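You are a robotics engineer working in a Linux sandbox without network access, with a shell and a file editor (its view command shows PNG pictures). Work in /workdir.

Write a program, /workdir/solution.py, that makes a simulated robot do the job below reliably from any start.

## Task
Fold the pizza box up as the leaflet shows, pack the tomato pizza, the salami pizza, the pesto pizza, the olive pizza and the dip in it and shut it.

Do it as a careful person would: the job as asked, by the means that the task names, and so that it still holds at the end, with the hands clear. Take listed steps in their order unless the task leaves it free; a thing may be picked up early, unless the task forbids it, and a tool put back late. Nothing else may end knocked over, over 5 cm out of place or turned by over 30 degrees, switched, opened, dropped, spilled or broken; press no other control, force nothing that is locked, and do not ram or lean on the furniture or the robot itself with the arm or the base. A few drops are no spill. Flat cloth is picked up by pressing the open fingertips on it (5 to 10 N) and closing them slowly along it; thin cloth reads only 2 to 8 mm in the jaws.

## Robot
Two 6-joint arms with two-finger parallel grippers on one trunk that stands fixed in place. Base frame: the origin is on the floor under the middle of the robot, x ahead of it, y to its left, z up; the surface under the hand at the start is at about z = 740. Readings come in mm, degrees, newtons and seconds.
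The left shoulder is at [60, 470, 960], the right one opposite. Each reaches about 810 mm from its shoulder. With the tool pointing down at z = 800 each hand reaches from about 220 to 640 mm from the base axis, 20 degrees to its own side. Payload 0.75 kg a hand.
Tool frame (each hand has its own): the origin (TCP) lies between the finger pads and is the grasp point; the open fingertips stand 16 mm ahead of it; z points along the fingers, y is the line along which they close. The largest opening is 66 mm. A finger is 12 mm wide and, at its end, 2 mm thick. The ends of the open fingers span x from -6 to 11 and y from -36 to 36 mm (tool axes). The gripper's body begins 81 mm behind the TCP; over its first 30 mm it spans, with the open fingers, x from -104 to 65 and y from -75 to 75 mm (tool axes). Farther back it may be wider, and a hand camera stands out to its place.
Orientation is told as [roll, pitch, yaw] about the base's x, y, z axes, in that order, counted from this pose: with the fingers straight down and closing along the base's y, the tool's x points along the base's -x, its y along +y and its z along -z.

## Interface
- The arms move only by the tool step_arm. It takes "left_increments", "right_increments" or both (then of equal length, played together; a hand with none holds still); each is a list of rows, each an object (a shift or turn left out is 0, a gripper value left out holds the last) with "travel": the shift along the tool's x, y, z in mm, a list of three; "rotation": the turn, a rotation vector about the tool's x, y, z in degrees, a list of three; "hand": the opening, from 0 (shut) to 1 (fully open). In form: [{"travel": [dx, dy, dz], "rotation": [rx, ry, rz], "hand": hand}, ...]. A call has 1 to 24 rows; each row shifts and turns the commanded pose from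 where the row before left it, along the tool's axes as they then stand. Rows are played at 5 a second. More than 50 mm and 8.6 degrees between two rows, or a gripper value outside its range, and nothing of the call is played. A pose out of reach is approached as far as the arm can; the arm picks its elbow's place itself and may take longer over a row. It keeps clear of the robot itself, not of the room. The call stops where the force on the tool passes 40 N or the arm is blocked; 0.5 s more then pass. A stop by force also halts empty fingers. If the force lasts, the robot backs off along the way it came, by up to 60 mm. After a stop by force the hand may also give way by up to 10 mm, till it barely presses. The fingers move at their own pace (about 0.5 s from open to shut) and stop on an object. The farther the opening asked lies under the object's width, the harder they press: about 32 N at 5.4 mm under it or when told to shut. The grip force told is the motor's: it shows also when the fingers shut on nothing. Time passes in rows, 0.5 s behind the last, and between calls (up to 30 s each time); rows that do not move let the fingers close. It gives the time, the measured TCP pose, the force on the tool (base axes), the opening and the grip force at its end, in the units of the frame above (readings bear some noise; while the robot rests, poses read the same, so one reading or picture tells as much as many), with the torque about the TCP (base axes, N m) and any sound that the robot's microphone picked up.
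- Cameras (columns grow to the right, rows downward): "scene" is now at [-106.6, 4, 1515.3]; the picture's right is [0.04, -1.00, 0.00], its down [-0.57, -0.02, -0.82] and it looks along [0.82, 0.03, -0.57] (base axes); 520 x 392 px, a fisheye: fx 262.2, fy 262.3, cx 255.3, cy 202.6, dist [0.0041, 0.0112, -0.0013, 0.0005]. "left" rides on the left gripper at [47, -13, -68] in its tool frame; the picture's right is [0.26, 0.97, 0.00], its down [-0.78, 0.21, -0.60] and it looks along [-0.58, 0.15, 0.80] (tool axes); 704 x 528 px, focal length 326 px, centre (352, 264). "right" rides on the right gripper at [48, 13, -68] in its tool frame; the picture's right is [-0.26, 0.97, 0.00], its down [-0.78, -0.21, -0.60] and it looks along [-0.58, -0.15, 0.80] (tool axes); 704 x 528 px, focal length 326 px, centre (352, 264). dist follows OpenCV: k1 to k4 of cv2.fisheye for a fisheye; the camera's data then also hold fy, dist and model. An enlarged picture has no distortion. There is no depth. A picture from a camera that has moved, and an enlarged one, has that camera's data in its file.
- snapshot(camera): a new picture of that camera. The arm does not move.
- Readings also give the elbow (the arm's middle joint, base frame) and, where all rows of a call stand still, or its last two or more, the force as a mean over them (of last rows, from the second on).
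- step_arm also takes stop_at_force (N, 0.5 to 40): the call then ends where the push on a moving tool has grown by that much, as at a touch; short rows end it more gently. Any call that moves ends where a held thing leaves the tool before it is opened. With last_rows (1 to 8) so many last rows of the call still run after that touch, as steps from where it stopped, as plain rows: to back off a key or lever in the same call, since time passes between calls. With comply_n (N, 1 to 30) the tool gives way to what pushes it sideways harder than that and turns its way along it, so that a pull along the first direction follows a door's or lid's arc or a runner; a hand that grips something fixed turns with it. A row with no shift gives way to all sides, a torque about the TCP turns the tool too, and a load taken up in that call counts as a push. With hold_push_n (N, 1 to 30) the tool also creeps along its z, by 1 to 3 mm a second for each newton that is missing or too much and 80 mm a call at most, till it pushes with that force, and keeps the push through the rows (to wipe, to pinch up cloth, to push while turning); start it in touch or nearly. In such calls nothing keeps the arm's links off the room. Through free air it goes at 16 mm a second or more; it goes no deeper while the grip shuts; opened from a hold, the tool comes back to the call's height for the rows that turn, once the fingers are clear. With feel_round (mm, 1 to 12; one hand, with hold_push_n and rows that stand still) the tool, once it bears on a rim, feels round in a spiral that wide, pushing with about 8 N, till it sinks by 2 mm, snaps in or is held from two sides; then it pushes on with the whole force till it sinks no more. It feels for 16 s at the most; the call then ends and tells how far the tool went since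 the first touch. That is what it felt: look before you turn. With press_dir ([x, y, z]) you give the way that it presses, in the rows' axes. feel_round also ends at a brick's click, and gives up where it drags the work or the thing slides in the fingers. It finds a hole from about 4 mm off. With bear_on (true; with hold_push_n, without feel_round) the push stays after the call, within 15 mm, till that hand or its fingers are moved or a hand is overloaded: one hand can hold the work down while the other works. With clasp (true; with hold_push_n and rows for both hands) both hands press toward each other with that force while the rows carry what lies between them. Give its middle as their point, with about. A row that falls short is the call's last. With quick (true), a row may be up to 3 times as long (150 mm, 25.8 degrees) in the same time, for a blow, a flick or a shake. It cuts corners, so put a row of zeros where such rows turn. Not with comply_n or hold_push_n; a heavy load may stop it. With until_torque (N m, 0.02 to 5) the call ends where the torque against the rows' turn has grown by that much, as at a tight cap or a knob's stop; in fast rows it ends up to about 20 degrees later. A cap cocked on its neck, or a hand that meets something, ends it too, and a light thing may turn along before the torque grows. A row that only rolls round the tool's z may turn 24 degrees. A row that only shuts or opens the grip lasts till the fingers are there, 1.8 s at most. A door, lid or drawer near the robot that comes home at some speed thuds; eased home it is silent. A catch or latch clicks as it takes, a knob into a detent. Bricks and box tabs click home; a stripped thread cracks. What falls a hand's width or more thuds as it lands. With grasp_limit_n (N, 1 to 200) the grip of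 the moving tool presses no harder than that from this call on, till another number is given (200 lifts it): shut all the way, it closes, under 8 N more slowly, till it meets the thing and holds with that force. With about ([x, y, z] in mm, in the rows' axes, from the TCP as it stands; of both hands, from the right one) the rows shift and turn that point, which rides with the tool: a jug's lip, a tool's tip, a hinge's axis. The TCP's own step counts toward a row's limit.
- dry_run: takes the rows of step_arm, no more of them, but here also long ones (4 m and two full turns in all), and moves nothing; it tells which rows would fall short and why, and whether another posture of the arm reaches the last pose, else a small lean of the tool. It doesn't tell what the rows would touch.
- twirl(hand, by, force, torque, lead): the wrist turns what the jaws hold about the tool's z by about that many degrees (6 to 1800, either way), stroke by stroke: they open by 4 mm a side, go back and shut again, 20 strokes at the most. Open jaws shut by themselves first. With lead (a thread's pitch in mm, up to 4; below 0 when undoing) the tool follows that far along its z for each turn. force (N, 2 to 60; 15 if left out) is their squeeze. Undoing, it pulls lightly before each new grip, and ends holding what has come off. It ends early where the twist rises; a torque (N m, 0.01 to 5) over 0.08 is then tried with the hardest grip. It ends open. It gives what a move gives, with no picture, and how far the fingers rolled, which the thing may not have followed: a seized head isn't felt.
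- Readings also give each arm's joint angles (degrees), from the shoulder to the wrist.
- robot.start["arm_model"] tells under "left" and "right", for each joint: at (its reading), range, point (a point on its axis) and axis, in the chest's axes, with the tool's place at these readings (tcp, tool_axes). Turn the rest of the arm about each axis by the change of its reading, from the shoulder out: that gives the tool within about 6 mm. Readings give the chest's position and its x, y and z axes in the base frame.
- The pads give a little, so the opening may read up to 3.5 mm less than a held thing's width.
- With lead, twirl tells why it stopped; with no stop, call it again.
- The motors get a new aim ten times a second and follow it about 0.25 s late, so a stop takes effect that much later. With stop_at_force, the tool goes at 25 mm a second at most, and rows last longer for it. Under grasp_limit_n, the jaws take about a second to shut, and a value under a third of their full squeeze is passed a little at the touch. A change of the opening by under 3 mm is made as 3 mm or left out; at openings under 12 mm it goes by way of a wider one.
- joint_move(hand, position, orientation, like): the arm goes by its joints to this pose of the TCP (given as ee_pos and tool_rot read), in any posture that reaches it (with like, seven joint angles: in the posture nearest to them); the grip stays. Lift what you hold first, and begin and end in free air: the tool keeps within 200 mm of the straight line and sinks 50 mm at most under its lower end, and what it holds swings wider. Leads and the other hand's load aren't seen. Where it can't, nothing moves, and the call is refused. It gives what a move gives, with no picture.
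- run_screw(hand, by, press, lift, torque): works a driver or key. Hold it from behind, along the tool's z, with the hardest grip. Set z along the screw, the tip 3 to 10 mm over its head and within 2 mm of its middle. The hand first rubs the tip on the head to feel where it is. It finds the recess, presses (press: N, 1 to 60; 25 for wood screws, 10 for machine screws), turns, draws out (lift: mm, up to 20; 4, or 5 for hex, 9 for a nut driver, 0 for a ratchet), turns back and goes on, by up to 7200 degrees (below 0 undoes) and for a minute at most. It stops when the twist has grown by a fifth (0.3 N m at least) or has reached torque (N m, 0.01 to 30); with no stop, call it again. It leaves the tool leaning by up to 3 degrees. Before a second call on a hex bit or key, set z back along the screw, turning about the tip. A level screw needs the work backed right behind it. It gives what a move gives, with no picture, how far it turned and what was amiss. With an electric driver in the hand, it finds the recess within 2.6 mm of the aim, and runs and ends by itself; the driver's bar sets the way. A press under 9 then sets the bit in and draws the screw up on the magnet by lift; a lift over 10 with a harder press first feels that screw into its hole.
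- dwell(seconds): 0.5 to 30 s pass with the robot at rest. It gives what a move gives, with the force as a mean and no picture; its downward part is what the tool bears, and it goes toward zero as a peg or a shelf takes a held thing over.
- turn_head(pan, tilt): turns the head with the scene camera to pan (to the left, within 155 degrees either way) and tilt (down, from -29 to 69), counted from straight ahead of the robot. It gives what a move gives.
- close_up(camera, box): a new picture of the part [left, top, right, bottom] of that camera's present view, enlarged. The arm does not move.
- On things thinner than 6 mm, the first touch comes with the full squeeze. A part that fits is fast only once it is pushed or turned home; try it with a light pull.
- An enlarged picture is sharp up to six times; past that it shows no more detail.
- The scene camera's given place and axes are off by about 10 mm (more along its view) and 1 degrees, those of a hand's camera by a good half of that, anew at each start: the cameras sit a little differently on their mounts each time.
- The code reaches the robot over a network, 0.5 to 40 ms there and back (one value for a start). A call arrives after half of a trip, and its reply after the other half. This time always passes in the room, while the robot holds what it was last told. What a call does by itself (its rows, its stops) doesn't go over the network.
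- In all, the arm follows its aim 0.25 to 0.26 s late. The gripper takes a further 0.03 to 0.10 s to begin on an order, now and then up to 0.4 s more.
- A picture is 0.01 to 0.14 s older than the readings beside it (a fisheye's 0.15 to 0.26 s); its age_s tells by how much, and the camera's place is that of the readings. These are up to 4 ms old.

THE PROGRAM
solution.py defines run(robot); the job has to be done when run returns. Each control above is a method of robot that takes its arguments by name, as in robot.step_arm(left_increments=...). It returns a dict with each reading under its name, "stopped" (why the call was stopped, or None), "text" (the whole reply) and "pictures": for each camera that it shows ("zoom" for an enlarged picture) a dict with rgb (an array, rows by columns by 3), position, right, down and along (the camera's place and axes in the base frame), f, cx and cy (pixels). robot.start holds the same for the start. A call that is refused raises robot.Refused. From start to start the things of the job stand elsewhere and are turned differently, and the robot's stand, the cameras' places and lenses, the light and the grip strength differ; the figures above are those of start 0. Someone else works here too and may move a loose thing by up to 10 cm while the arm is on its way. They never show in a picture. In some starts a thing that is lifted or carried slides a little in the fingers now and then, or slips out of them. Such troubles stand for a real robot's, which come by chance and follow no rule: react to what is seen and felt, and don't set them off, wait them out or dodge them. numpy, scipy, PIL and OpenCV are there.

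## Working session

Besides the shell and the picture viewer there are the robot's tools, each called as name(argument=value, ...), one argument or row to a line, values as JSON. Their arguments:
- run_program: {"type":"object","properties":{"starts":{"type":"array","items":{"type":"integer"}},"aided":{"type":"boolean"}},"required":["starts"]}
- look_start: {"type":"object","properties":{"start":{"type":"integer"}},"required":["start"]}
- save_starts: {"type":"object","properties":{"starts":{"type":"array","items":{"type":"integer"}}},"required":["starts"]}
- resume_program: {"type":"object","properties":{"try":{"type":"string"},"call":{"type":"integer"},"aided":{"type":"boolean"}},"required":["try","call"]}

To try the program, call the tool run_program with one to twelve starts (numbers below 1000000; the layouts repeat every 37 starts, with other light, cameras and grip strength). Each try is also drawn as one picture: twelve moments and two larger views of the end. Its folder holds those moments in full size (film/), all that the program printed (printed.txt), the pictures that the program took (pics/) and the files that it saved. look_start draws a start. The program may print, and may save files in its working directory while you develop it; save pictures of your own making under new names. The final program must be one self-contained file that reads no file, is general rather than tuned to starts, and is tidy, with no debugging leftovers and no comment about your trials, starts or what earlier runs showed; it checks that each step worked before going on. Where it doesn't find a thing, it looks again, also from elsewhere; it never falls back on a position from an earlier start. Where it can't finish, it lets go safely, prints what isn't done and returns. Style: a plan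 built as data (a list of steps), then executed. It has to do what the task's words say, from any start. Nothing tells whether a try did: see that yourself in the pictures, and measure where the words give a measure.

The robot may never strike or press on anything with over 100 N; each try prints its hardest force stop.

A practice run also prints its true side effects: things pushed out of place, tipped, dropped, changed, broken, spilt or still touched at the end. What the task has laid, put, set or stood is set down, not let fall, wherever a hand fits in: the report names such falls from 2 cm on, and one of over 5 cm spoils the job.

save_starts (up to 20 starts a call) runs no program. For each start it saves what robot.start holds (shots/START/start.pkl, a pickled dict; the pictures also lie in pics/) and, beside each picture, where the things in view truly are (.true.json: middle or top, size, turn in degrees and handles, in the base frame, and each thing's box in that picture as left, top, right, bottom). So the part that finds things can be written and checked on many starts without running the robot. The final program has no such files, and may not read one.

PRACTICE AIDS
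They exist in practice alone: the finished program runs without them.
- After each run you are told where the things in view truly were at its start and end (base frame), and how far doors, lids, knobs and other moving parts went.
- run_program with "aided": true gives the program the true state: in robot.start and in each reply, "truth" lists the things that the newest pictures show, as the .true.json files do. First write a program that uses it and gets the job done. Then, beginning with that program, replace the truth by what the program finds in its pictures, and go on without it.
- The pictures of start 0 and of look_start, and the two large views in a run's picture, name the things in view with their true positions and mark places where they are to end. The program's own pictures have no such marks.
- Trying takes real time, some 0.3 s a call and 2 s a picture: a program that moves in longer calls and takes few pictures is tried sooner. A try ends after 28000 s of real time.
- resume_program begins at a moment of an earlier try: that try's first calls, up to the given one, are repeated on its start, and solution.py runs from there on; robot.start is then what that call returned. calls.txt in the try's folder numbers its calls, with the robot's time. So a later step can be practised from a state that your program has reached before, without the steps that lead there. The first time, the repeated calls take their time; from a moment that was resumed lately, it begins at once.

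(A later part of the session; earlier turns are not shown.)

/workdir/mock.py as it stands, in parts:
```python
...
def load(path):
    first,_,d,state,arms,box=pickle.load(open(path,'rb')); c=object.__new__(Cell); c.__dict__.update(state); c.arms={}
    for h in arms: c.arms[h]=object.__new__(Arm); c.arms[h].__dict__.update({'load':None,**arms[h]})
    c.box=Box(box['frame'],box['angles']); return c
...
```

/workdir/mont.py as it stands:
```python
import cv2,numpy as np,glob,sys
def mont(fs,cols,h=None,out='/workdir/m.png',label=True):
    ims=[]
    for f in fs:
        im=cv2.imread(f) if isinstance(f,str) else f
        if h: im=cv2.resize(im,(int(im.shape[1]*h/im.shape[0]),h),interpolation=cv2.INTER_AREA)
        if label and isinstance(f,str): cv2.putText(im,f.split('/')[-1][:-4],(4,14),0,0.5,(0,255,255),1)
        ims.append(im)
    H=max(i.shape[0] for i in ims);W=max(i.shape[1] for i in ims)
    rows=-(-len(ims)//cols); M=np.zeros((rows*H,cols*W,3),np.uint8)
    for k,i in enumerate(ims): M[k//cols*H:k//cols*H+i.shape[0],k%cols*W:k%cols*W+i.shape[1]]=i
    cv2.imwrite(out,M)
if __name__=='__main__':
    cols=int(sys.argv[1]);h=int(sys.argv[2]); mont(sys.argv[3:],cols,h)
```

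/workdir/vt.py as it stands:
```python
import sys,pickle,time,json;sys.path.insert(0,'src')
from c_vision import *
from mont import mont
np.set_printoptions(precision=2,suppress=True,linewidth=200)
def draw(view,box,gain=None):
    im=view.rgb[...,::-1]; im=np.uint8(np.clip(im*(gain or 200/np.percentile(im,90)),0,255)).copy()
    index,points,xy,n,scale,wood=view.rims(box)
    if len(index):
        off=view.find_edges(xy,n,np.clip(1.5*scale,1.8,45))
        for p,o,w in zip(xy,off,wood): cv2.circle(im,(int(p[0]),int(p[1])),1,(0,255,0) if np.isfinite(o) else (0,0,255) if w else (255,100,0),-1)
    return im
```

run_program(
  starts=[39,40,41,42,43,44,47,49,51,53,55,56],
  aided=true,
)

```text
start 39: the program ran to its end; ended at 1851 s after 972 calls; force stops 1, the hardest at 43 N; side effects: none; picture: runs/110_start39/film.png
truly, at the start (base frame, mm): pizza box middle [271.0, 4.0, 741.0], turned 1.0 degrees; tomato pizza middle [528.0, 186.0, 759.0], turned -87.0 degrees; pizza box inside top [271.0, 5.0, 743.0], turned 1.0 degrees; salami pizza middle [528.0, 88.0, 759.0], turned -92.0 degrees; pesto pizza middle [527.0, -10.0, 759.0], turned -88.0 degrees; olive pizza middle [527.0, -108.0, 759.0], turned -93.0 degrees; dip middle [527.0, -199.0, 763.0], turned -90.0 degrees; pizza box right back ear middle [380.0, 122.0, 741.0], turned to 0.0 degrees (shut 90.0, open 0.0); pizza box back wall middle [268.0, 120.0, 741.0], turned to -0.0 degrees (shut 90.0, open 0.0); pizza box right lid wing middle [368.0, 237.0, 741.0], turned to 0.0 degrees (shut 90.0, open 0.0); pizza box lid middle [266.0, 232.0, 741.0], turned to 0.0 degrees (shut 90.0, open 0.0); pizza box right side middle [382.0, 6.0, 741.0], turned to 0.0 degrees (shut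 90.0, open 0.0); pizza box right front ear middle [384.0, -112.0, 741.0], turned to -0.0 degrees (shut 90.0, open 0.0); pizza box front wall middle [273.0, -113.0, 741.0], turned to -0.0 degrees (shut 90.0, open 0.0); pizza box wall top middle [273.0, -141.0, 741.0], turned to -0.0 degrees (shut 90.0, open 0.0); pizza box inner wall middle [274.0, -169.0, 741.0], turned to 0.0 degrees (shut 90.0, open 0.0)
truly, at the end (base frame, mm): battery barrel middle [298.0, -397.0, 783.0], turned -90.0 degrees; microphone handle middle [418.0, -407.0, 792.0], turned -90.0 degrees; slim battery middle [298.0, -449.0, 769.0], turned 180.0 degrees; cell holder middle [298.0, -437.0, 753.0], turned -90.0 degrees; pizza box wall top middle [341.0, -121.0, 792.0], turned to 81.8 degrees (shut 90.0, open 0.0); pizza box front wall middle [341.0, -125.0, 767.0], turned to 89.5 degrees (shut 90.0, open 0.0); pizza box inner wall middle [341.0, -118.0, 768.0], turned to 97.3 degrees (shut 90.0, open 0.0); pizza box lid flap middle [340.0, -113.0, 764.0], turned to 85.2 degrees (shut 90.0, open 0.0); six-sided ring middle [448.0, -492.0, 744.0], turned -90.0 degrees; pizza box lid middle [335.0, -26.0, 788.0], turned to 94.5 degrees (shut 90.0, open 0.0); pizza box left side middle [249.0, -39.0, 767.0], turned to 89.6 degrees (shut 90.0, open 0.0); pizza box left lid wing middle [254.0, -34.0, 769.0], turned to 93.3 degrees (shut 90.0, open 0.0); pizza box right side middle [422.0, -27.0, 767.0], turned to 89.6 degrees (shut 90.0, open 0.0); microphone dock middle [378.0, -607.0, 755.0], turned -90.0 degrees; pizza box back wall middle [329.0, 59.0, 767.0], turned to 87.6 degrees (shut 90.0, open 0.0); serving board middle [536.0, -4.0, 745.0], turned -90.0 degrees
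truly, parts that move: pizza box right back ear turns from 90 (shut) to 0 (open) degrees: 0 at the start, -30.3 to 152.3 on the way, 89.5 at the end; pizza box back wall turns from 90 (shut) to 0 (open) degrees: -0 at the start, -0.1 to 90.5 on the way, 87.6 at the end; pizza box right lid wing turns from 90 (shut) to 0 (open) degrees: 0 at the start, 0 to 156.6 on the way, 93 at the end; pizza box lid turns from 90 (shut) to 0 (open) degrees: 0 at the start, -1.3 to 94.6 on the way, 94.5 at the end; pizza box right side turns from 90 (shut) to 0 (open) degrees: 0 at the start, 0 to 148.9 on the way, 89.6 at the end; pizza box right front ear turns from 90 (shut) to 0 (open) degrees: -0 at the start, -29.7 to 152.2 on the way, 89.6 at the end; pizza box front wall turns from 90 (shut) to 0 (open) degrees: -0 at the start, -0.1 to 90.5 on the way, 89.5 at the end; pizza box wall top turns from 90 (shut) to 0 (open) degrees: -0 at the start, -0.1 to 82.9 on the way, 81.8 at the end
raise the near side: stopped in row 4 (right hand): the force on the tool passed its limit at 43 N (the readings are from after the stop); the commanded pose is now the measured one
calls 972 first not done: None

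start 40: the simulator could not run this start; take another

start 41: the simulator could not run this start; take another

start 42: the simulator could not run this start; take another

start 43: the simulator could not run this start; take another

start 44: the simulator could not run this start; take another

start 47: the simulator could not run this start; take another

start 49: the simulator could not run this start; take another

start 51: the program did not end by itself; ended at 110 s after 56 calls; force stops 0; side effects: none; picture: runs/110_start51/film.png
truly, at the start (base frame, mm): pizza box middle [337.0, 64.0, 741.0], turned 6.0 degrees; tomato pizza middle [621.0, 228.0, 759.0], turned -91.0 degrees; pizza box inside top [337.0, 66.0, 743.0], turned 6.0 degrees; salami pizza middle [614.0, 130.0, 759.0], turned -96.0 degrees; pesto pizza middle [607.0, 33.0, 759.0], turned -92.0 degrees; olive pizza middle [601.0, -65.0, 759.0], turned -97.0 degrees; dip middle [595.0, -156.0, 763.0], turned -94.0 degrees; pizza box inner wall middle [356.0, -108.0, 741.0], turned to -0.0 degrees (shut 90.0, open 0.0); pizza box wall top middle [353.0, -80.0, 741.0], turned to -0.0 degrees (shut 90.0, open 0.0); pizza box front wall middle [350.0, -52.0, 741.0], turned to -0.0 degrees (shut 90.0, open 0.0); pizza box left front ear middle [239.0, -65.0, 741.0], turned to -0.0 degrees (shut 90.0, open 0.0); pizza box back wall middle [324.0, 180.0, 741.0], turned to -0.0 degrees (shut 90.0, open 0.0); pizza box left back ear middle [213.0, 167.0, 741.0], turned to 0.0 degrees (shut 90.0, open 0.0); pizza box right front ear middle [461.0, -40.0, 741.0], turned to -0.0 degrees (shut 90.0, open 0.0); pizza box right back ear middle [435.0, 192.0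, 741.0], turned to 0.0 degrees (shut 90.0, open 0.0); pizza box left side middle [226.0, 51.0, 741.0], turned to 0.0 degrees (shut 90.0, open 0.0)
truly, at the end (base frame, mm): pizza box middle [337.0, 64.0, 741.0], turned 6.0 degrees; tomato pizza middle [621.0, 228.0, 759.0], turned -91.0 degrees; pizza box inside top [337.0, 66.0, 743.0], turned 6.0 degrees; salami pizza middle [614.0, 130.0, 759.0], turned -96.0 degrees; pesto pizza middle [607.0, 33.0, 759.0], turned -92.0 degrees; olive pizza middle [601.0, -65.0, 759.0], turned -97.0 degrees; dip middle [595.0, -156.0, 763.0], turned -94.0 degrees; battery barrel middle [348.0, -447.0, 783.0], turned -90.0 degrees; microphone handle middle [468.0, -457.0, 792.0], turned -90.0 degrees; pizza box lid flap middle [299.0, 397.0, 741.0], turned to -0.0 degrees (shut 90.0, open 0.0); pizza box inner wall middle [356.0, -108.0, 741.0], turned to -0.0 degrees (shut 90.0, open 0.0); pizza box lid middle [311.0, 291.0, 741.0], turned to -0.0 degrees (shut 90.0, open 0.0); cell holder middle [348.0, -487.0, 753.0], turned -90.0 degrees; pizza box left lid wing middle [210.0, 283.0, 741.0], turned to 0.0 degrees (shut 90.0, open 0.0); pizza box wall top middle [353.0, -80.0, 741.0], turned to -0.0 degrees (shut 90.0, open 0.0); pizza box front wall middle [350.0, -52.0, 741.0], turned to -0.0 degrees (shut 90.0, open 0.0)
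truly, parts that move: pizza box inner wall turns from 90 (shut) to 0 (open) degrees: -0 at the start, -0 to -0 on the way, -0 at the end; pizza box wall top turns from 90 (shut) to 0 (open) degrees: -0 at the start, -0 to -0 on the way, -0 at the end; pizza box front wall turns from 90 (shut) to 0 (open) degrees: -0 at the start, -0 to -0 on the way, -0 at the end; pizza box left front ear turns from 90 (shut) to 0 (open) degrees: -0 at the start, -0 to -0 on the way, -0 at the end; pizza box back wall turns from 90 (shut) to 0 (open) degrees: -0 at the start, -0 to -0 on the way, -0 at the end; pizza box left back ear turns from 90 (shut) to 0 (open) degrees: 0 at the start, 0 to 0 on the way, 0 at the end; pizza box right front ear turns from 90 (shut) to 0 (open) degrees: -0 at the start, -0 to -0 on the way, -0 at the end; pizza box right back ear turns from 90 (shut) to 0 (open) degrees: 0 at the start, 0 to 0 on the way, 0 at the end

start 53: the program ran to its end; ended at 1910 s after 987 calls; force stops 0; side effects: none; picture: runs/110_start53/film.png
truly, at the start (base frame, mm): pizza box middle [290.0, -12.0, 741.0], turned 28.0 degrees; tomato pizza middle [542.0, 204.0, 759.0], turned -90.0 degrees; pizza box inside top [290.0, -11.0, 743.0], turned 28.0 degrees; salami pizza middle [537.0, 106.0, 759.0], turned -95.0 degrees; pesto pizza middle [532.0, 8.0, 759.0], turned -91.0 degrees; olive pizza middle [526.0, -90.0, 759.0], turned -96.0 degrees; dip middle [521.0, -181.0, 763.0], turned -93.0 degrees; pizza box front wall middle [345.0, -115.0, 741.0], turned to -0.0 degrees (shut 90.0, open 0.0); pizza box wall top middle [359.0, -140.0, 741.0], turned to -0.0 degrees (shut 90.0, open 0.0); pizza box inner wall middle [372.0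, -165.0, 741.0], turned to -0.0 degrees (shut 90.0, open 0.0); pizza box left front ear middle [247.0, -168.0, 741.0], turned to -0.0 degrees (shut 90.0, open 0.0); pizza box right front ear middle [444.0, -63.0, 741.0], turned to -0.0 degrees (shut 90.0, open 0.0); pizza box left side middle [192.0, -65.0, 741.0], turned to 0.0 degrees (shut 90.0, open 0.0); pizza box right side middle [389.0, 41.0, 741.0], turned to -0.0 degrees (shut 90.0, open 0.0); pizza box back wall middle [235.0, 91.0, 741.0], turned to -0.0 degrees (shut 90.0, open 0.0); pizza box right back ear middle [334.0, 143.0, 741.0], turned to 0.0 degrees (shut 90.0, open 0.0)
truly, at the end (base frame, mm): pizza box middle [343.0, -34.0, 741.0], turned 5.0 degrees; battery barrel middle [298.0, -397.0, 783.0], turned -90.0 degrees; microphone handle middle [418.0, -407.0, 792.0], turned -90.0 degrees; slim battery middle [298.0, -449.0, 769.0], turned 180.0 degrees; cell holder middle [298.0, -437.0, 753.0], turned -90.0 degrees; pizza box wall top middle [351.0, -122.0, 792.0], turned to 80.7 degrees (shut 90.0, open 0.0); pizza box front wall middle [351.0, -125.0, 767.0], turned to 89.5 degrees (shut 90.0, open 0.0); pizza box left front ear middle [294.0, -127.0, 767.0], turned to 89.6 degrees (shut 90.0, open 0.0); pizza box inner wall middle [351.0, -118.0, 768.0], turned to 98.4 degrees (shut 90.0, open 0.0); pizza box lid flap middle [350.0, -114.0, 764.0], turned to 85.2 degrees (shut 90.0, open 0.0); six-sided ring middle [448.0, -492.0, 744.0], turned -90.0 degrees; pizza box lid middle [342.0, -27.0, 788.0], turned to 94.6 degrees (shut 90.0, open 0.0); pizza box left side middle [256.0, -42.0, 767.0], turned to 89.6 degrees (shut 90.0, open 0.0); pizza box left lid wing middle [261.0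, -37.0, 769.0], turned to 90.0 degrees (shut 90.0, open 0.0); pizza box right side middle [429.0, -26.0, 767.0], turned to 89.6 degrees (shut 90.0, open 0.0); pizza box right lid wing middle [422.0, -22.0, 769.0], turned to 94.9 degrees (shut 90.0, open 0.0)
truly, parts that move: pizza box front wall turns from 90 (shut) to 0 (open) degrees: -0 at the start, -0.1 to 90.5 on the way, 89.5 at the end; pizza box wall top turns from 90 (shut) to 0 (open) degrees: -0 at the start, -0.1 to 82.1 on the way, 80.7 at the end; pizza box inner wall turns from 90 (shut) to 0 (open) degrees: -0 at the start, -0 to 131.1 on the way, 98.4 at the end; pizza box left front ear turns from 90 (shut) to 0 (open) degrees: -0 at the start, -37.2 to 152.5 on the way, 89.6 at the end; pizza box right front ear turns from 90 (shut) to 0 (open) degrees: -0 at the start, -61.4 to 151.8 on the way, 89.6 at the end; pizza box left side turns from 90 (shut) to 0 (open) degrees: 0 at the start, 0 to 148.9 on the way, 89.6 at the end; pizza box right side turns from 90 (shut) to 0 (open) degrees: -0 at the start, -0 to 156 on the way, 89.6 at the end; pizza box back wall turns from 90 (shut) to 0 (open) degrees: -0 at the start, -0 to 90.5 on the way, 87.6 at the end
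calls 987 first not done: None

start 55: the simulator could not run this start; take another

start 56: the simulator could not run this start; take another
```

```bash
cd /workdir; df -h . /tmp | cat; free -m; nproc; cat /sys/fs/cgroup/memory.max /sys/fs/cgroup/memory.peak /sys/fs/cgroup/memory.events 2>/dev/null; du -sh runs; ls -d runs/110_*; ls runs/110_start51 runs/110_start51/pics | head -50; cat runs/110_start51/printed.txt; tail -3 runs/110_start51/calls.txt | cut -c1-200; tail -3 runs/110_start51/log.txt
```

```text
Filesystem      Size  Used Avail Use% Mounted on
/dev/vda        252G  4.2G   78G   6% /
/dev/vda        252G  4.2G   78G   6% /
               total        used        free      shared  buff/cache   available
Mem:            3984         354        3586          13         269        3629
Swap:              0           0           0
2
2.7G	runs
runs/110_start39
runs/110_start40
runs/110_start41
runs/110_start42
runs/110_start43
runs/110_start44
runs/110_start47
runs/110_start49
runs/110_start51
runs/110_start53
runs/110_start55
runs/110_start56
runs/110_start51:
calls.txt
ck_0.pkl
film
film.png
log.txt
pics
printed.txt
solution.py

runs/110_start51/pics:
000_left.json
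000_left.png
000_right.json
000_right.png
000_scene.json
000_scene.png
002_left.json
002_left.png
004_right.json
004_right.png
012_scene.json
012_scene.png
013_zoom.json
013_zoom.png
016_left.json
016_left.png
018_left.json
018_left.png
021_left.json
021_left.png
023_left.json
023_left.png
026_left.json
026_left.png
028_left.json
028_left.png
032_left.json
032_left.png
035_left.json
035_left.png
038_left.json
038_left.png
040_left.json
040_left.png
045_right.json
045_right.png
048_right.json
048_right.png
050_right.json
54 105.0 s step_arm
55 105.1 s snapshot
56 109.8 s step_arm
50 travel r:e[-0.8  0.5 -1.7] F[-5. -3. -0.] w66.1 g0.0  
52 travel r:e[-0.2  0.5 -1.3] F[ 3.  2. -1.] w66.1 g0.0  
54 travel r:e[-1.2  0.1  0. ] F[ 0.  0. -2.] w66.1 g0.0  
```

```bash
cd /workdir && for s in 40 41 42 43 44 47 49 55 56 39 53 51; do echo "== $s: $(ls runs/110_start$s | tr '\n' ' ' | cut -c1-150)"; tail -1 runs/110_start$s/log.txt 2>/dev/null | cut -c1-120; ls -l --time-style=full-iso runs/110_start$s/log.txt 2>/dev/null | cut -c24-70; done; dmesg 2>/dev/null | tail -15; ps aux --sort=-rss | head -5 | cut -c1-200
```

```text
== 40: ck_0.pkl log.txt pics printed.txt solution.py 
59 withdraw r:e[-0.6  0.8 -1.3] F[ 0.  0. -3.] w65.9 g0.1  
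t 1883 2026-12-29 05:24:59.083207582 +0000 runs
== 41: ck_0.pkl log.txt pics printed.txt solution.py 
57 withdraw r:e[ 0.   0.2 -0.7] F[3. 0. 0.] w66.0 g0.2  
t 1742 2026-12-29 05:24:42.943208307 +0000 runs
== 42: ck_0.pkl log.txt pics printed.txt solution.py 
57 withdraw r:e[-0.2 -0.6  1.1] F[2. 0. 0.] w66.0 g0.1  
t 1757 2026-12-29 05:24:41.471208373 +0000 runs
== 43: ck_0.pkl log.txt pics printed.txt solution.py 
46 travel r:e[-0.5 -0.1 -1.1] F[1. 1. 1.] w66.0 g0.1  
t 1421 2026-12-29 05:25:05.427207297 +0000 runs
== 44: ck_0.pkl log.txt pics printed.txt solution.py 
56 travel r:e[ 1.8 -0.5  0.3] F[2. 1. 0.] w66.0 g0.1  
t 1691 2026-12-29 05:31:45.559189328 +0000 runs
== 47: ck_0.pkl log.txt pics printed.txt solution.py 
51 travel r:e[-1.4  1.   2.3] F[ 3.  3. -0.] w66.1 g0.0  
t 1586 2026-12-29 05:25:05.427207297 +0000 runs
== 49: ck_0.pkl log.txt pics printed.txt solution.py 
51 travel r:e[1.2 0.6 1.8] F[ 4.  1. -2.] w66.1 g0.0  
t 1519 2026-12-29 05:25:00.339207526 +0000 runs
== 55: ck_0.pkl log.txt pics printed.txt solution.py 
51 travel r:e[ 0.   0.2 -0.8] F[-3. -2.  0.] w65.9 g0.0  
t 1605 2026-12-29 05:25:00.271207529 +0000 runs
== 56: ck_0.pkl log.txt pics printed.txt solution.py 
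43 travel r:e[ 0.4  0.3 -0.4] F[1. 1. 1.] w65.9 g0.1  
t 1297 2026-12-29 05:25:00.495207519 +0000 runs
== 39: calls.txt ck_0.pkl ck_103.pkl ck_126.pkl ck_146.pkl ck_167.pkl ck_228.pkl ck_268.pkl ck_302.pkl ck_321.pkl ck_352.pkl ck_371.pkl ck_390.pkl ck_411.pkl
972 END fw=90 wt=82 iw=97 bw=87 lid=94 flap=85 fs=89 ffe=90 fbe=90 fwg=93 ns=89 nfe=90 nbe=90 nwg=93 box335,-33,741,4,0
t 61461 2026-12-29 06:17:46.759065325 +0000 run
== 53: calls.txt ck_0.pkl ck_100.pkl ck_123.pkl ck_143.pkl ck_162.pkl ck_212.pkl ck_246.pkl ck_281.pkl ck_316.pkl ck_338.pkl ck_364.pkl ck_400.pkl ck_429.pkl
987 END fw=90 wt=81 iw=98 bw=87 lid=95 flap=85 fs=90 ffe=90 fbe=89 fwg=95 ns=89 nfe=90 nbe=90 nwg=90 box343,-34,741,5,0
t 64476 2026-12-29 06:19:51.115059740 +0000 run
== 51: calls.txt ck_0.pkl film film.png log.txt pics printed.txt solution.py 
54 travel r:e[-1.2  0.1  0. ] F[ 0.  0. -2.] w66.1 g0.0  
t 1651 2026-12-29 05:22:32.655214158 +0000 runs
USER       PID %CPU %MEM    VSZ   RSS TTY      STAT START   TIME COMMAND
root         1  0.7  0.3  65708 13432 ?        S<Ll 02:36   1:39 /process_api --firecracker-init --addr 0.0.0.0:2024 --max-ws-buffer-size 32768 --block-local-connections --log-vsock-port 5002 --contro
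agent     4036  0.0  0.1   7112  4232 ?        R    06:21   0:00 ps aux --sort=-rss
agent     4038  0.0  0.0   7696  3360 ?        S    06:21   0:00 cut -c1-200
```

```bash
cd /workdir && cat src/c_vision.py
```

```text
from a_geometry import *


# ---------------------------------------------------------------------------- the blank

def mirrored(points):
    return [(-u, v) for u, v in points]


def both_halves(points):
    return points + mirrored(points[::-1])


def blank_panels():
    """name: (the panel it hangs on, a point of the crease, the crease's axis, outline, cut edges), all lying flat."""
    def middle(parent, v, edge, free_end=False):
        cuts = [both_halves(edge)] if free_end else [edge, mirrored(edge)]
        return parent, (0, v, 1.5), np.sign(v) * EX, both_halves(edge), cuts

    panels = {
        'floor': (None, ZERO, EZ, both_halves([(86.5, -91.7), (86.5, 91.5)]), []),
        'front wall': middle('floor', -91.7, [(88, -91.7), (88, -141.8)]),
        'wall top': middle('front wall', -141.8, [(84.5, -141.8), (84.5, -148.4)]),
        'inner wall': middle('wall top', -148.4, [(83.9, -148.4), (81.1, -196.4), (66, -196.4), (64, -199.5), (32, -199.5), (30, -196.4)], True),
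        'back wall': middle('floor', 91.5, [(86.5, 91.5), (86.5, 141.5)]),
        'lid': ('back wall', (0, 141.5, 1.5), EX, both_halves([(82.1, 141.5), (82.1, 314.8)]), []),
        'flap': middle('lid', 314.8, [(77.2, 314.8), (65.2, 356.4)], True),
    }
    side = [(86.5, -88.3), (136.5, -88.3), (136.5, 88.3), (86.5, 88.3)]
    front_ear = [(89.6, -88.3), (89.6, -148), (124, -148), (134.5, -129), (134.5, -88.3)]
    back_ear = [(89.4, 88.3), (89.4, 146.1), (124, 146.1), (134.5, 127), (134.5, 88.3)]
    wing = [(82.1, 147.5), (91, 150.7), (100.3, 157.1), (110.6, 169.3), (123.8, 194.6), (123.8, 292.1), (82.1, 308.6)]
    for name, s, put in (('far', 1, list), ('near', -1, mirrored)):
        panels[name + ' side'] = ('floor', (s * 86.5, 0, 1.5), -s * EY, put(side), [put(side[1:3])])
        panels[name + ' front ear'] = (name + ' side', (0, -88.3, 1.5), -EX, put(front_ear), [put(front_ear)])
        panels[name + ' back ear'] = (name + ' side', (0, 88.3, 1.5), EX, put(back_ear), [put(back_ear)])
        panels[name + ' wing'] = ('lid', (s * 82.1, 0, 1.5), -s * EY, put(wing), [put(wing)])
    return panels


PANELS = blank_panels()


def edge_samples():
    """Points along the cut edges and creases: each with its outward normal, its panel and the panel that hangs there."""
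    samples = []
    for name, (parent, _, _, outline, cuts) in PANELS.items():
        edges = [(a, b, 4.0, name, '') for cut in cuts for a, b in zip(cut, cut[1:])]
        for a, b, step, owner, hung in edges + [(outline[0], outline[-1], 6.0, parent, name)] * bool(parent):
            a, length, d = np.array(a), norm(np.subtract(b, a)), unit(np.subtract(b, a))
            n = np.array([d[1], -d[0]])
            n *= np.sign(n @ (a - np.mean(outline, axis=0))) * (-1 if hung else 1)
            if length > 9:
                samples += [([*(a + t * d), 1.5], [*n, 0], owner, hung) for t in np.linspace(3, length - 3, int(length / step))]
    return map(np.array, zip(*samples))


def half_planes(outline):
    hull = cv2.convexHull(np.float32(outline))[:, 0].astype(float)
    d = np.roll(hull, -1, axis=0) - hull
    n = np.column_stack([d[:, 1], -d[:, 0]]) / norm(d, axis=1)[:, None]
    return n, (n * hull).sum(1)


def lineage(name):
    return [name] + lineage(PANELS[name][0]) if name else []


EDGE_POINTS, EDGE_NORMALS, EDGE_OWNERS, EDGE_HUNG = edge_samples()
OWNED = {name: EDGE_OWNERS == name for name in PANELS}
HUNG = {name: EDGE_HUNG == name for name in PANELS}
CARRIED = {name: np.array([name in lineage(owner) for owner in EDGE_OWNERS]) for name in PANELS}
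BOUNDS = {name: half_planes(panel[3]) for name, panel in PANELS.items()}
CREASES = [name for name in PANELS if name != 'floor']


def carried_by(groups):
    """Which edge samples move with the creases named in these groups."""
    return sum((CARRIED[name] for group in groups for name in group), np.zeros(len(EDGE_POINTS))) > 0


class Box:
    """Where the box lies and how far each crease is folded."""

    def __init__(self, frame, angles=None):
        self.frame = frame
        self.angles = dict(angles or dict.fromkeys(PANELS, 0.0))

    def folded(self, changes):
        return Box(self.frame, {**self.angles, **changes})

    def panels(self):
        """For each panel, the map from the flat blank to where it now is."""
        frames = {None: self.frame}
        for name, (parent, point, axis, _, _) in PANELS.items():
            frames[name] = frames[parent] @ about(point, axis, self.angles[name])
        del frames[None]
        return frames

    def edges(self):
        """Where the edge samples are."""
        points = np.zeros_like(EDGE_POINTS)
        for name, T in self.panels().items():
            points[OWNED[name]] = apply(T, EDGE_POINTS[OWNED[name]])
        return points

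    def distance(self, points):
        """How far each point is from the card."""
        gaps = []
        for name, T in self.panels().items():
            p = apply(inv(T), points)
            gaps.append(np.hypot(np.maximum((p[:, :2] @ BOUNDS[name][0].T - BOUNDS[name][1]).max(1), 0), p[:, 2] - 1.5) - 1.5)
        return np.min(gaps, axis=0)

    def edges_seen_from(self, eye):
        """The rims of the faces turned to the eye: points, outward normals, directions, how squarely each face is seen, and which show."""
        frames = self.panels()
        points, normals, faces, onward = (np.zeros_like(EDGE_POINTS) for _ in range(4))
        for name, T in frames.items():
            own, R = OWNED[name], T[:3, :3]
            points[own], normals[own], faces[own] = apply(T, EDGE_POINTS[own]), EDGE_NORMALS[own] @ R.T, R[:, 2]
            onward[HUNG[name]] = EDGE_NORMALS[HUNG[name]] @ R.T
        along, sight = np.cross(faces, normals), (eye - points) / norm(eye - points, axis=1)[:, None]
        facing, across = (sight * faces).sum(1), np.cross(along, sight)
        across *= (np.sign((across * normals).sum(1)) / norm(across, axis=1))[:, None]
        crease, faces = EDGE_HUNG != '', np.sign(facing)[:, None] * faces
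        end_on = ~crease & (abs(facing) <= 0.12) & ((sight * normals).sum(1) > 0.5)
        seen = end_on | (abs(facing) > 0.12) & (~crease | ((across * onward).sum(1) < -0.12))
        normals[crease], normals[end_on] = across[crease], -faces[end_on]
        points += 1.5 * np.where(crease[:, None], across, faces)
        for name, T in frames.items():
            e, p = apply(inv(T), eye) - 1.5 * EZ, apply(inv(T), points) - 1.5 * EZ
            behind = seen & (p[:, 2] * e[2] < 0) & ~OWNED[name] & ~HUNG[name]
            hit = e[:2] + (p[behind, :2] - e[:2]) * (e[2] / (e[2] - p[behind, 2]))[:, None]
            seen[behind] = (hit @ BOUNDS[name][0].T - BOUNDS[name][1]).max(1) > 2.5
        return points, normals, along, abs(facing), seen


# ---------------------------------------------------------------------------- pictures

def stated_camera(picture):
    R = np.column_stack([picture['right'], picture['down'], picture['along']])
    return pose(Rotation.from_matrix(R).as_matrix(), picture['position'])


def sample(image, xy):
    """The image at pixel positions of any shape; nan outside."""
    flat = np.float32(xy).reshape(-1, xy.shape[-2], 2) - 0.5
    values = cv2.remap(image, flat, None, cv2.INTER_LINEAR, borderValue=[np.nan] * 4)
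    return values.reshape(xy.shape[:-1] + image.shape[2:])


def level_grid(half, step):
    """Points of a rectangle about the origin: rows run along x and columns along y."""
    return np.stack(np.meshgrid(*(np.arange(step / 2 - h, h, step) for h in half), 0, indexing='ij'), -1)[:, :, 0]


class View:
    """A picture and the camera's pose. Card is told from wood and from its own brown cut edges by being bluer."""

    def __init__(self, picture, camera):
        self.camera, self.f, self.centre = camera, picture['f'], np.array([picture['cx'], picture['cy']])
        self.rgb = cv2.GaussianBlur(np.float32(picture['rgb']), (0, 0), 0.7)
        self.warmth, self.fields = np.log((self.rgb[..., 0] + 8) / (self.rgb[..., 2] + 8)), {}

    def project(self, points):
        """Pixel positions and depths."""
        q = apply(inv(self.camera), points)
        return self.centre + self.f * q[..., :2] / np.maximum(q[..., 2:], 1), q[..., 2]

    def colours(self, frame, grid):
        xy, depth = self.project(apply(frame, grid))
        return sample(self.rgb, np.where(depth[..., None] > 20, np.clip(xy, -9, 9999), -9))

    def rims(self, box):
        """The card's edges that should show: which, their places, pixels, outward pixel normals, pixels per mm,
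        and where bare wood shows in place of the card."""
        points, normals, along, facing, seen = box.edges_seen_from(self.camera[:3, 3])
        xy, depth = self.project(points)
        seen &= (depth > 25) & (xy > 4).all(1) & (xy < np.array(self.rgb.shape[1::-1]) - 4).all(1)
        points, xy = points[seen], xy[seen]
        t = self.project(points + along[seen])[0] - xy
        n = np.column_stack([-t[:, 1], t[:, 0]]) / (norm(t, axis=1)[:, None] + 1e-9)
        n *= np.sign((n * (self.project(points + normals[seen])[0] - xy)).sum(1))[:, None]
        inside = sample(self.warmth, self.project(np.vstack([points - 5 * normals[seen], box.frame[:3, 3]]))[0])
        bare = (inside[:len(xy)] > np.nanpercentile(np.append(inside, 0), 25) + 0.55) & (facing[seen] > 0.25)
        return np.flatnonzero(seen), points, xy, n, self.f / depth[seen], bare

    def edge_field(self, blur):
        """A blurred vector field that points from card to wood across each such edge."""
        blur = 2.0 ** np.round(np.log2(np.clip(blur, 1, 16)))
        if not self.fields:
            dimming, warming = (np.dstack(np.gradient(m)[::-1]) for m in (-np.log(self.rgb[..., 2] + 8), self.warmth))
            strength = np.sqrt(np.maximum((dimming * warming).sum(2), 0))
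            self.fields[0] = dimming * (np.clip(strength - 0.02, 0, 0.1) / (norm(dimming, axis=2) + 1e-6))[..., None]
        if blur not in self.fields:
            self.fields[blur] = cv2.GaussianBlur(self.fields[0], (0, 0), blur) * blur
        return self.fields[blur]

    def find_edges(self, xy, n, radius):
        """How far along each normal the card ends (nan where no such edge is within the radius)."""
        reach = int(2 * radius.max()) + 1
        s = np.arange(-reach - 8, reach + 9) / 2
        line = sample(self.rgb, xy[:, None] + n[:, None] * s[:, None]) + 8
        blue, warmth = line[..., 2], np.log(line[..., 0] / line[..., 2])
        card = np.nanpercentile(np.append(warmth[:, :reach + 4], 0), 20)
        k = np.arange(8, len(s) - 8)
        inside = (warmth[:, k - 4] + warmth[:, k - 7]) / 2
        slope = np.nan_to_num((blue[:, k - 1] - blue[:, k + 1]) / blue[:, k - 4])
        good = ((inside < card + 0.42) & (np.fmax(warmth[:, k + 3], warmth[:, k + 7]) > inside + 0.1)
                & (blue[:, k + 3] < 0.8 * blue[:, k - 4]) & (abs(s[k]) <= radius[:, None]))
        good[:, 1:-1] &= (slope[:, 1:-1] >= slope[:, 2:]) & (slope[:, 1:-1] >= slope[:, :-2])
        good[:, [0, -1]] = False
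        score = good * np.minimum(slope, 0.2) * (1 - 0.5 * abs(s[k]) / radius[:, None])
        best, row = score.argmax(1), np.arange(len(xy))
        a, b, c = (slope[row, np.clip(best + i, 0, len(k) - 1)] for i in (-1, 0, 1))
        offset = s[k][best] + 0.25 * (a - c) / np.minimum(a - 2 * b + c, -1e-6)
        return np.where(score[row, best] > 0.03, offset, np.nan)


def agreement(view, box, blur_mm, moves=None, among=None):
    """How well the box's edges lie on card edges; with `moves`, once for the box under each of those maps."""
    index, points, xy, n, scale, bare = view.rims(box)
    keep = np.ones(len(index), bool) if among is None else among[index]
    if keep.sum() < 2:
        return 0.0
    if moves is not None:
        keep[1::2] = False
        xy = view.project(np.einsum('kij,nj->kni', moves[:, :3, :3], points[keep]) + moves[:, None, :3, 3])[0]
    else:
        xy = xy[keep]
    field = view.edge_field(blur_mm * np.median(scale[keep]))
    outward = np.nan_to_num((sample(field, xy) * n[keep]).sum(-1))
    return (outward if moves is not None else np.where(bare[keep], -0.05, np.maximum(outward, -0.4 * outward))).sum(-1)


def search_place(views, box, reach, turn, step, among=None):
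    """The box slid on the table by up to `reach` and turned by up to `turn` to where it fits best."""
    grid = np.arange(-reach, reach + 0.1, step)
    moves = np.tile(np.eye(4), (len(grid) ** 2, 1, 1))
    moves[:, :2, 3] = np.stack(np.meshgrid(grid, grid), -1).reshape(-1, 2)
    found = []
    for yaw in span(-turn, turn, step / 3):
        turned = Box(box.frame @ about([0, 70, 0], EZ, yaw), box.angles)
        score = sum(agreement(view, turned, 0.7 * step, moves, among) for view in views) + np.zeros(len(moves))
        found.append((score.max(), moves[score.argmax()] @ turned.frame))
    return Box(max(found, key=lambda f: f[0])[1], box.angles)


def search_angles(views, box, ranges, among):
    """The box with these creases at the angles within their ranges that fit best; in doubt, the expected ones win."""
    step = {name: 60 / (10 + np.sqrt(CARRIED[name].sum())) * len(ranges) for name in ranges}
    expected = box.angles

    def merit(option):
        surprise = norm([option.angles[name] - expected[name] for name in ranges])
        return sum(agreement(view, option, blur, among=among) for view in views) - 0.6 * min(surprise / 30, 1)

    for blur in (1.5 * len(ranges), 1.5):
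        box = max((box.folded(dict(zip(ranges, angles))) for angles in product(*(span(*ranges[name], step[name]) for name in ranges))), key=merit)
        ranges = {name: (box.angles[name] - step[name], box.angles[name] + step[name]) for name in ranges}
        step = {name: step[name] / 2.5 for name in ranges}
    return box


ON_TABLE = (0.01, 0.01, 5, 15, 15, 0.01)


class Fit:
    """Draws a box onto the edges in the views. `loose` gives the doubt in its turns and shifts and `creases` in its angles."""

    def __init__(self, views, box, loose, creases=None, radii=(8, 5, 3, 2, 1.5, 1.5), among=None):
        creases = creases or {}
        self.among = np.ones(len(EDGE_POINTS), bool) if among is None else among
        prior = 1 / np.array([*loose, *creases.values()]) ** 2
        total = np.zeros(len(prior))
        self.box = box
        for radius in radii:
            J, r = self.measure(views, list(creases), radius)
            step = np.zeros(len(prior))
            for scale in (radius, radius / 2, radius / 4, radius / 4):
                w = 1 / (1 + ((r - J @ step) / scale) ** 2) / (4 * scale) ** 2
                self.information = J.T @ (J * w[:, None])
                step = np.linalg.solve(self.information + np.diag(prior), J.T @ (w * r) - prior * total)
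            total += step
            self.box = Box(self.box.frame @ twist(step), self.box.angles)
            for name, turn in zip(creases, step[6:]):
                self.box.angles[name] += turn
        doubt = np.sqrt(np.diag(inv(self.information + np.diag(prior))))
        self.doubt, self.crease_doubt = doubt[:6], dict(zip(creases, doubt[6:]))
        close = abs(r - J @ step) < 0.9
        self.matched = np.bincount(self.index[close], minlength=len(EDGE_POINTS))
        self.rms = np.sqrt(np.mean(np.append((r - J @ step)[close], 0.5) ** 2))

    def measure(self, views, creases, radius):
        """How far the edges found lie from the model's, in mm, and how that changes with the box's pose and angles."""
        B, frames = self.box.frame, self.box.panels()
        rows, gaps, found = [np.zeros((0, 6 + len(creases)))], [[]], [np.zeros(0, int)]
        self.missing = np.zeros(len(EDGE_POINTS))
        for view in views:
            index, points, xy, n, scale, bare = view.rims(self.box)
            if not len(index):
                continue
            offset = view.find_edges(xy, n, np.clip(radius * scale, 1.8, 45))
            ok = np.isfinite(offset) & self.among[index]
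            self.missing[index[bare & ~ok & self.among[index]]] += 1
            index, points, xy, n, scale = index[ok], points[ok], xy[ok], n[ok], scale[ok]
            across = np.column_stack([n, -((xy - view.centre) * n).sum(1) / view.f]) @ view.camera[:3, :3].T
            columns = [np.radians(np.cross(points - B[:3, 3], across) @ B[:3, :3]), across @ B[:3, :3]]
            for name in creases:
                point, axis = apply(frames[name], PANELS[name][1]), frames[name][:3, :3] @ PANELS[name][2]
                columns.append(np.radians(np.cross(points - point, across) @ axis) * CARRIED[name][index])
            rows.append(np.column_stack(columns))
            gaps.append(offset[ok] / scale)
            found.append(index)
        self.index = np.concatenate(found)
        return np.vstack(rows), np.concatenate(gaps)

    def sound(self, least):
        """Enough edges were found, and hardly any is missing where bare table shows."""
        return self.matched.sum() >= least and self.missing.sum() < 0.15 * self.matched.sum()


# ---------------------------------------------------------------------------- the food

def tints(rgb):
    """How green, how blue and how bright; a change of light only adds to them."""
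    red, green, blue = np.moveaxis(np.log(np.float32(rgb) + 8), -1, 0)
    return np.dstack([green - red, blue - green, green])


class Food:
    """A piece of food, known by a sketch of its top. Its frame lies under its middle, with x along its long side."""

    def __init__(self, half, top, weights, ground, spots, round_=False):
        self.half, self.top, self.round = np.array(half), top, round_
        self.extent, self.weights = self.half + (5 if round_ else -3), np.float32(weights)
        self.grid = level_grid(self.extent, 1) + top * EZ
        sketch = np.full(self.grid.shape, ground, np.float32)
        for colour, circles in spots.items():
            for x, y, radius in circles:
                sketch[norm(self.grid - [x, y, top], axis=2) < radius] = colour
        self.sketch = self.pattern(cv2.GaussianBlur(sketch, (0, 0), 1.2))

    def pattern(self, rgb, step=1):
        """The tints about their mean, with shadows taken out of the brightness."""
        values = tints(rgb) * self.weights
        values = np.float32(np.nan_to_num(values - np.nansum(values, axis=(0, 1)) / (np.isfinite(values).sum((0, 1)) + 1e-6)))
        values[..., 2] -= cv2.GaussianBlur(values[..., 2], (0, 0), 10 / step)
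        return values

    def search(self, view, middle, reach):
        """The frame within reach of the middle where the view is most like the sketch."""
        small, grid = cv2.resize(self.sketch, None, fx=0.5, fy=0.5), level_grid(self.extent + reach, 2) + self.top * EZ
        found = []
        for frame in (pose(rz(yaw), middle) for yaw in range(0, 10 if self.round else 360, 10)):
            seen = self.pattern(view.colours(frame, grid), 2)
            clear = cv2.matchTemplate(seen, small, cv2.TM_CCOEFF) > 0.35 * norm(small) ** 2
            likeness = clear * cv2.matchTemplate(seen, small, cv2.TM_CCOEFF_NORMED)
            at = np.unravel_index(likeness.argmax(), likeness.shape)
            found.append((likeness[at], frame @ shift(*(2 * np.array(at) - reach), 0)))
        return max(found, key=lambda f: f[0])[1]

    def fit(self, view, frame, loose):
        """The frame drawn onto the picture, and the likeness there. `loose` gives the doubt in its turns and shifts."""
        def seen(x):
            return unit(self.pattern(view.colours(frame @ twist(x), self.grid))).ravel()

        x, sketch, prior = np.zeros(6), unit(self.sketch).ravel(), np.diag(0.03 / np.array(loose)) ** 2
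        for _ in range(12):
            J = np.column_stack([seen(x + d) - seen(x - d) for d in 0.5 * np.eye(6)])
            x -= np.linalg.solve(J.T @ J + prior, J.T @ (seen(x) - sketch) + prior @ x)
        return frame @ twist(x), seen(x) @ sketch

    def distance(self, frame, points):
        """How far each point is from this food when it lies at the frame."""
        p = apply(inv(frame), points)
        sides = [norm(p[:, :2], axis=1) - self.half[0]] if self.round else (abs(p[:, :2]) - self.half).T
        return outside(*sides, p[:, 2] - self.top - 2)


CHEESE, BASIL, SALAMI, OLIVE = (144, 123, 95), (49, 73, 33), (90, 32, 30), (37, 33, 30)
PIZZA = partial(Food, (32, 26), 16.5)
FOOD = {
    'tomato pizza': PIZZA((1, 0.5, 0.3), (110, 40, 28), {
        CHEESE: [(-18.5, -13, 7), (1.5, -14, 7), (18, -10.5, 6), (-18, 13.5, 9), (-1, 11.5, 6.5), (21, 16.5, 6)],
        BASIL: [(0, -9.5, 5.5), (-15, 8.5, 5.5), (14, 11.5, 6)]}),
    'salami pizza': PIZZA((1, 0.5, 0.4), (113, 47, 30), {
        CHEESE: [(-19.5, -8.5, 7.5), (20, -10.5, 5.5), (0.5, 12.5, 7)], SALAMI: [(0, -9, 12), (-16.5, 9.5, 11.5), (13.5, 11.5, 11.5)]}),
    'pesto pizza': PIZZA((1, 0.5, 0.1), (63, 83, 38), {
        CHEESE: [(-16.5, -14, 4.5), (1.5, -11.5, 6.5), (19.5, -10, 7.5), (-18.5, 11.5, 7), (1.5, 11, 8.5), (18.5, 10, 7.5)]}),
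    'olive pizza': PIZZA((0.6, 0.6, 1), (146, 126, 74), {
        CHEESE: [(-16, -10, 5.5), (17, -12, 6), (-22, 13, 5), (20, 8, 4.5)], (160, 120, 65): [(-1, 13, 7)],
        OLIVE: [(0.5, -9, 5), (-15.5, 9, 5), (14, 12.5, 5.5)]}),
    'dip': Food((23, 23), 27, (1, 0, 0), (70, 62, 55), {(31, 68, 43): [(0, 0, 23)], (80, 100, 85): [(0, 0, 9)]}, round_=True)}
```

```bash
cd /workdir && cat mock.py; cat runs/110_start40/printed.txt; ls runs/110_start39/pics | head -60 | tr '\n' ' '; python3 -c "
import json; print(json.load(open('runs/110_start39/pics/016_left.json')))"
```

```text
import sys,pickle,glob,json,time; sys.path.insert(0,'/workdir/src')
from z_plan import *
np.set_printoptions(precision=1,suppress=True,linewidth=220)
def load(path):
    first,_,d,state,arms,box=pickle.load(open(path,'rb')); c=object.__new__(Cell); c.__dict__.update(state); c.arms={}
    for h in arms: c.arms[h]=object.__new__(Arm); c.arms[h].__dict__.update({'load':None,**arms[h]})
    c.box=Box(box['frame'],box['angles']); return c
def layout(s):
    T={}
    for c in ('scene','left','right'):
        for t in json.load(open(f'/workdir/shots/{s}/pics/000_{c}.true.json'))['things']: T[t['name']]=t
    names=[n for n in ('tomato pizza','salami pizza','pesto pizza','olive pizza','dip') if n in T]
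    f=np.array([T[n]['centre'][:2] for n in names]); p=np.polyfit(f[:,1],f[:,0],1)
    return (p[1]-32,p[0],f[:,1].min()-37,f[:,1].max()+42),T
from PIL import Image
from vt import draw
from mont import mont
def picture(path):
    j=json.load(open(path[:-4]+'.json')); j['rgb']=np.array(Image.open(path).convert('RGB')); return j
def view_of(c,path):
    p=picture(path); kind=path[:-4].split('_')[-1]
    return View(p,stated_camera(p)@c.head_mount) if kind=='zoom' else View(p,c.arms[kind].tool()@c.arms[kind].mount)
def at_call(run,start,n):
    """the cell at checkpoint n and the three views of the look before it"""
    d=glob.glob(f'/workdir/runs/{run:03d}_start{start}')[0]; c=load(f'{d}/ck_{n}.pkl')
    calls=[l.split() for l in open(d+'/calls.txt')]; k=-1; files=sorted(glob.glob(d+'/pics/*.png'),key=lambda f:int(f.split('/')[-1].split('_')[0]))
    shots=[int(x[0]) for x in calls if x[0].isdigit() and x[-1] in('snapshot','close_up')]
    own=[f for f in files if not f.split('/')[-1].startswith('000')]
    i=max(j for j,m in enumerate(shots) if m<=n)
    if len(own)!=len(shots): i+=len(own)-len(shots)
    return c,[view_of(c,f) for f in own[i-2:i+1]]
def show(V,box,h=520):
    for i,v in enumerate(V): cv2.imwrite(f'/tmp/v{i}.png',draw(v,box))
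    import os; os.system(f'python3 /workdir/mont.py {len(V)} {h} '+' '.join(f'/tmp/v{i}.png' for i in range(len(V))))
000_left.json 000_left.png 000_right.json 000_right.png 000_scene.json 000_scene.png 002_left.json 002_left.png 004_right.json 004_right.png 013_scene.json 013_scene.png 014_zoom.json 014_zoom.png 017_left.json 017_left.png 019_left.json 019_left.png 022_left.json 022_left.png 024_left.json 024_left.png 027_left.json 027_left.png 029_left.json 029_left.png 032_left.json 032_left.png 036_left.json 036_left.png 039_left.json 039_left.png 041_left.json 041_left.png 046_right.json 046_right.png 049_right.json 049_right.png 051_right.json 051_right.png 054_right.json 054_right.png 056_right.json 056_right.png 059_right.json 059_right.png 062_right.json 062_right.png 065_right.json 065_right.png 067_right.json 067_right.png 070_right.json 070_right.png 075_zoom.json 075_zoom.png 076_zoom.json 076_zoom.png 077_zoom.json 077_zoom.png Traceback (most recent call last):
  File "<string>", line 2, in <module>
    import json; print(json.load(open('runs/110_start39/pics/016_left.json')))
                                 ~~~~^^^^^^^^^^^^^^^^^^^^^^^^^^^^^^^^^^^^^^^
FileNotFoundError: [Errno 2] No such file or directory: 'runs/110_start39/pics/016_left.json'
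```

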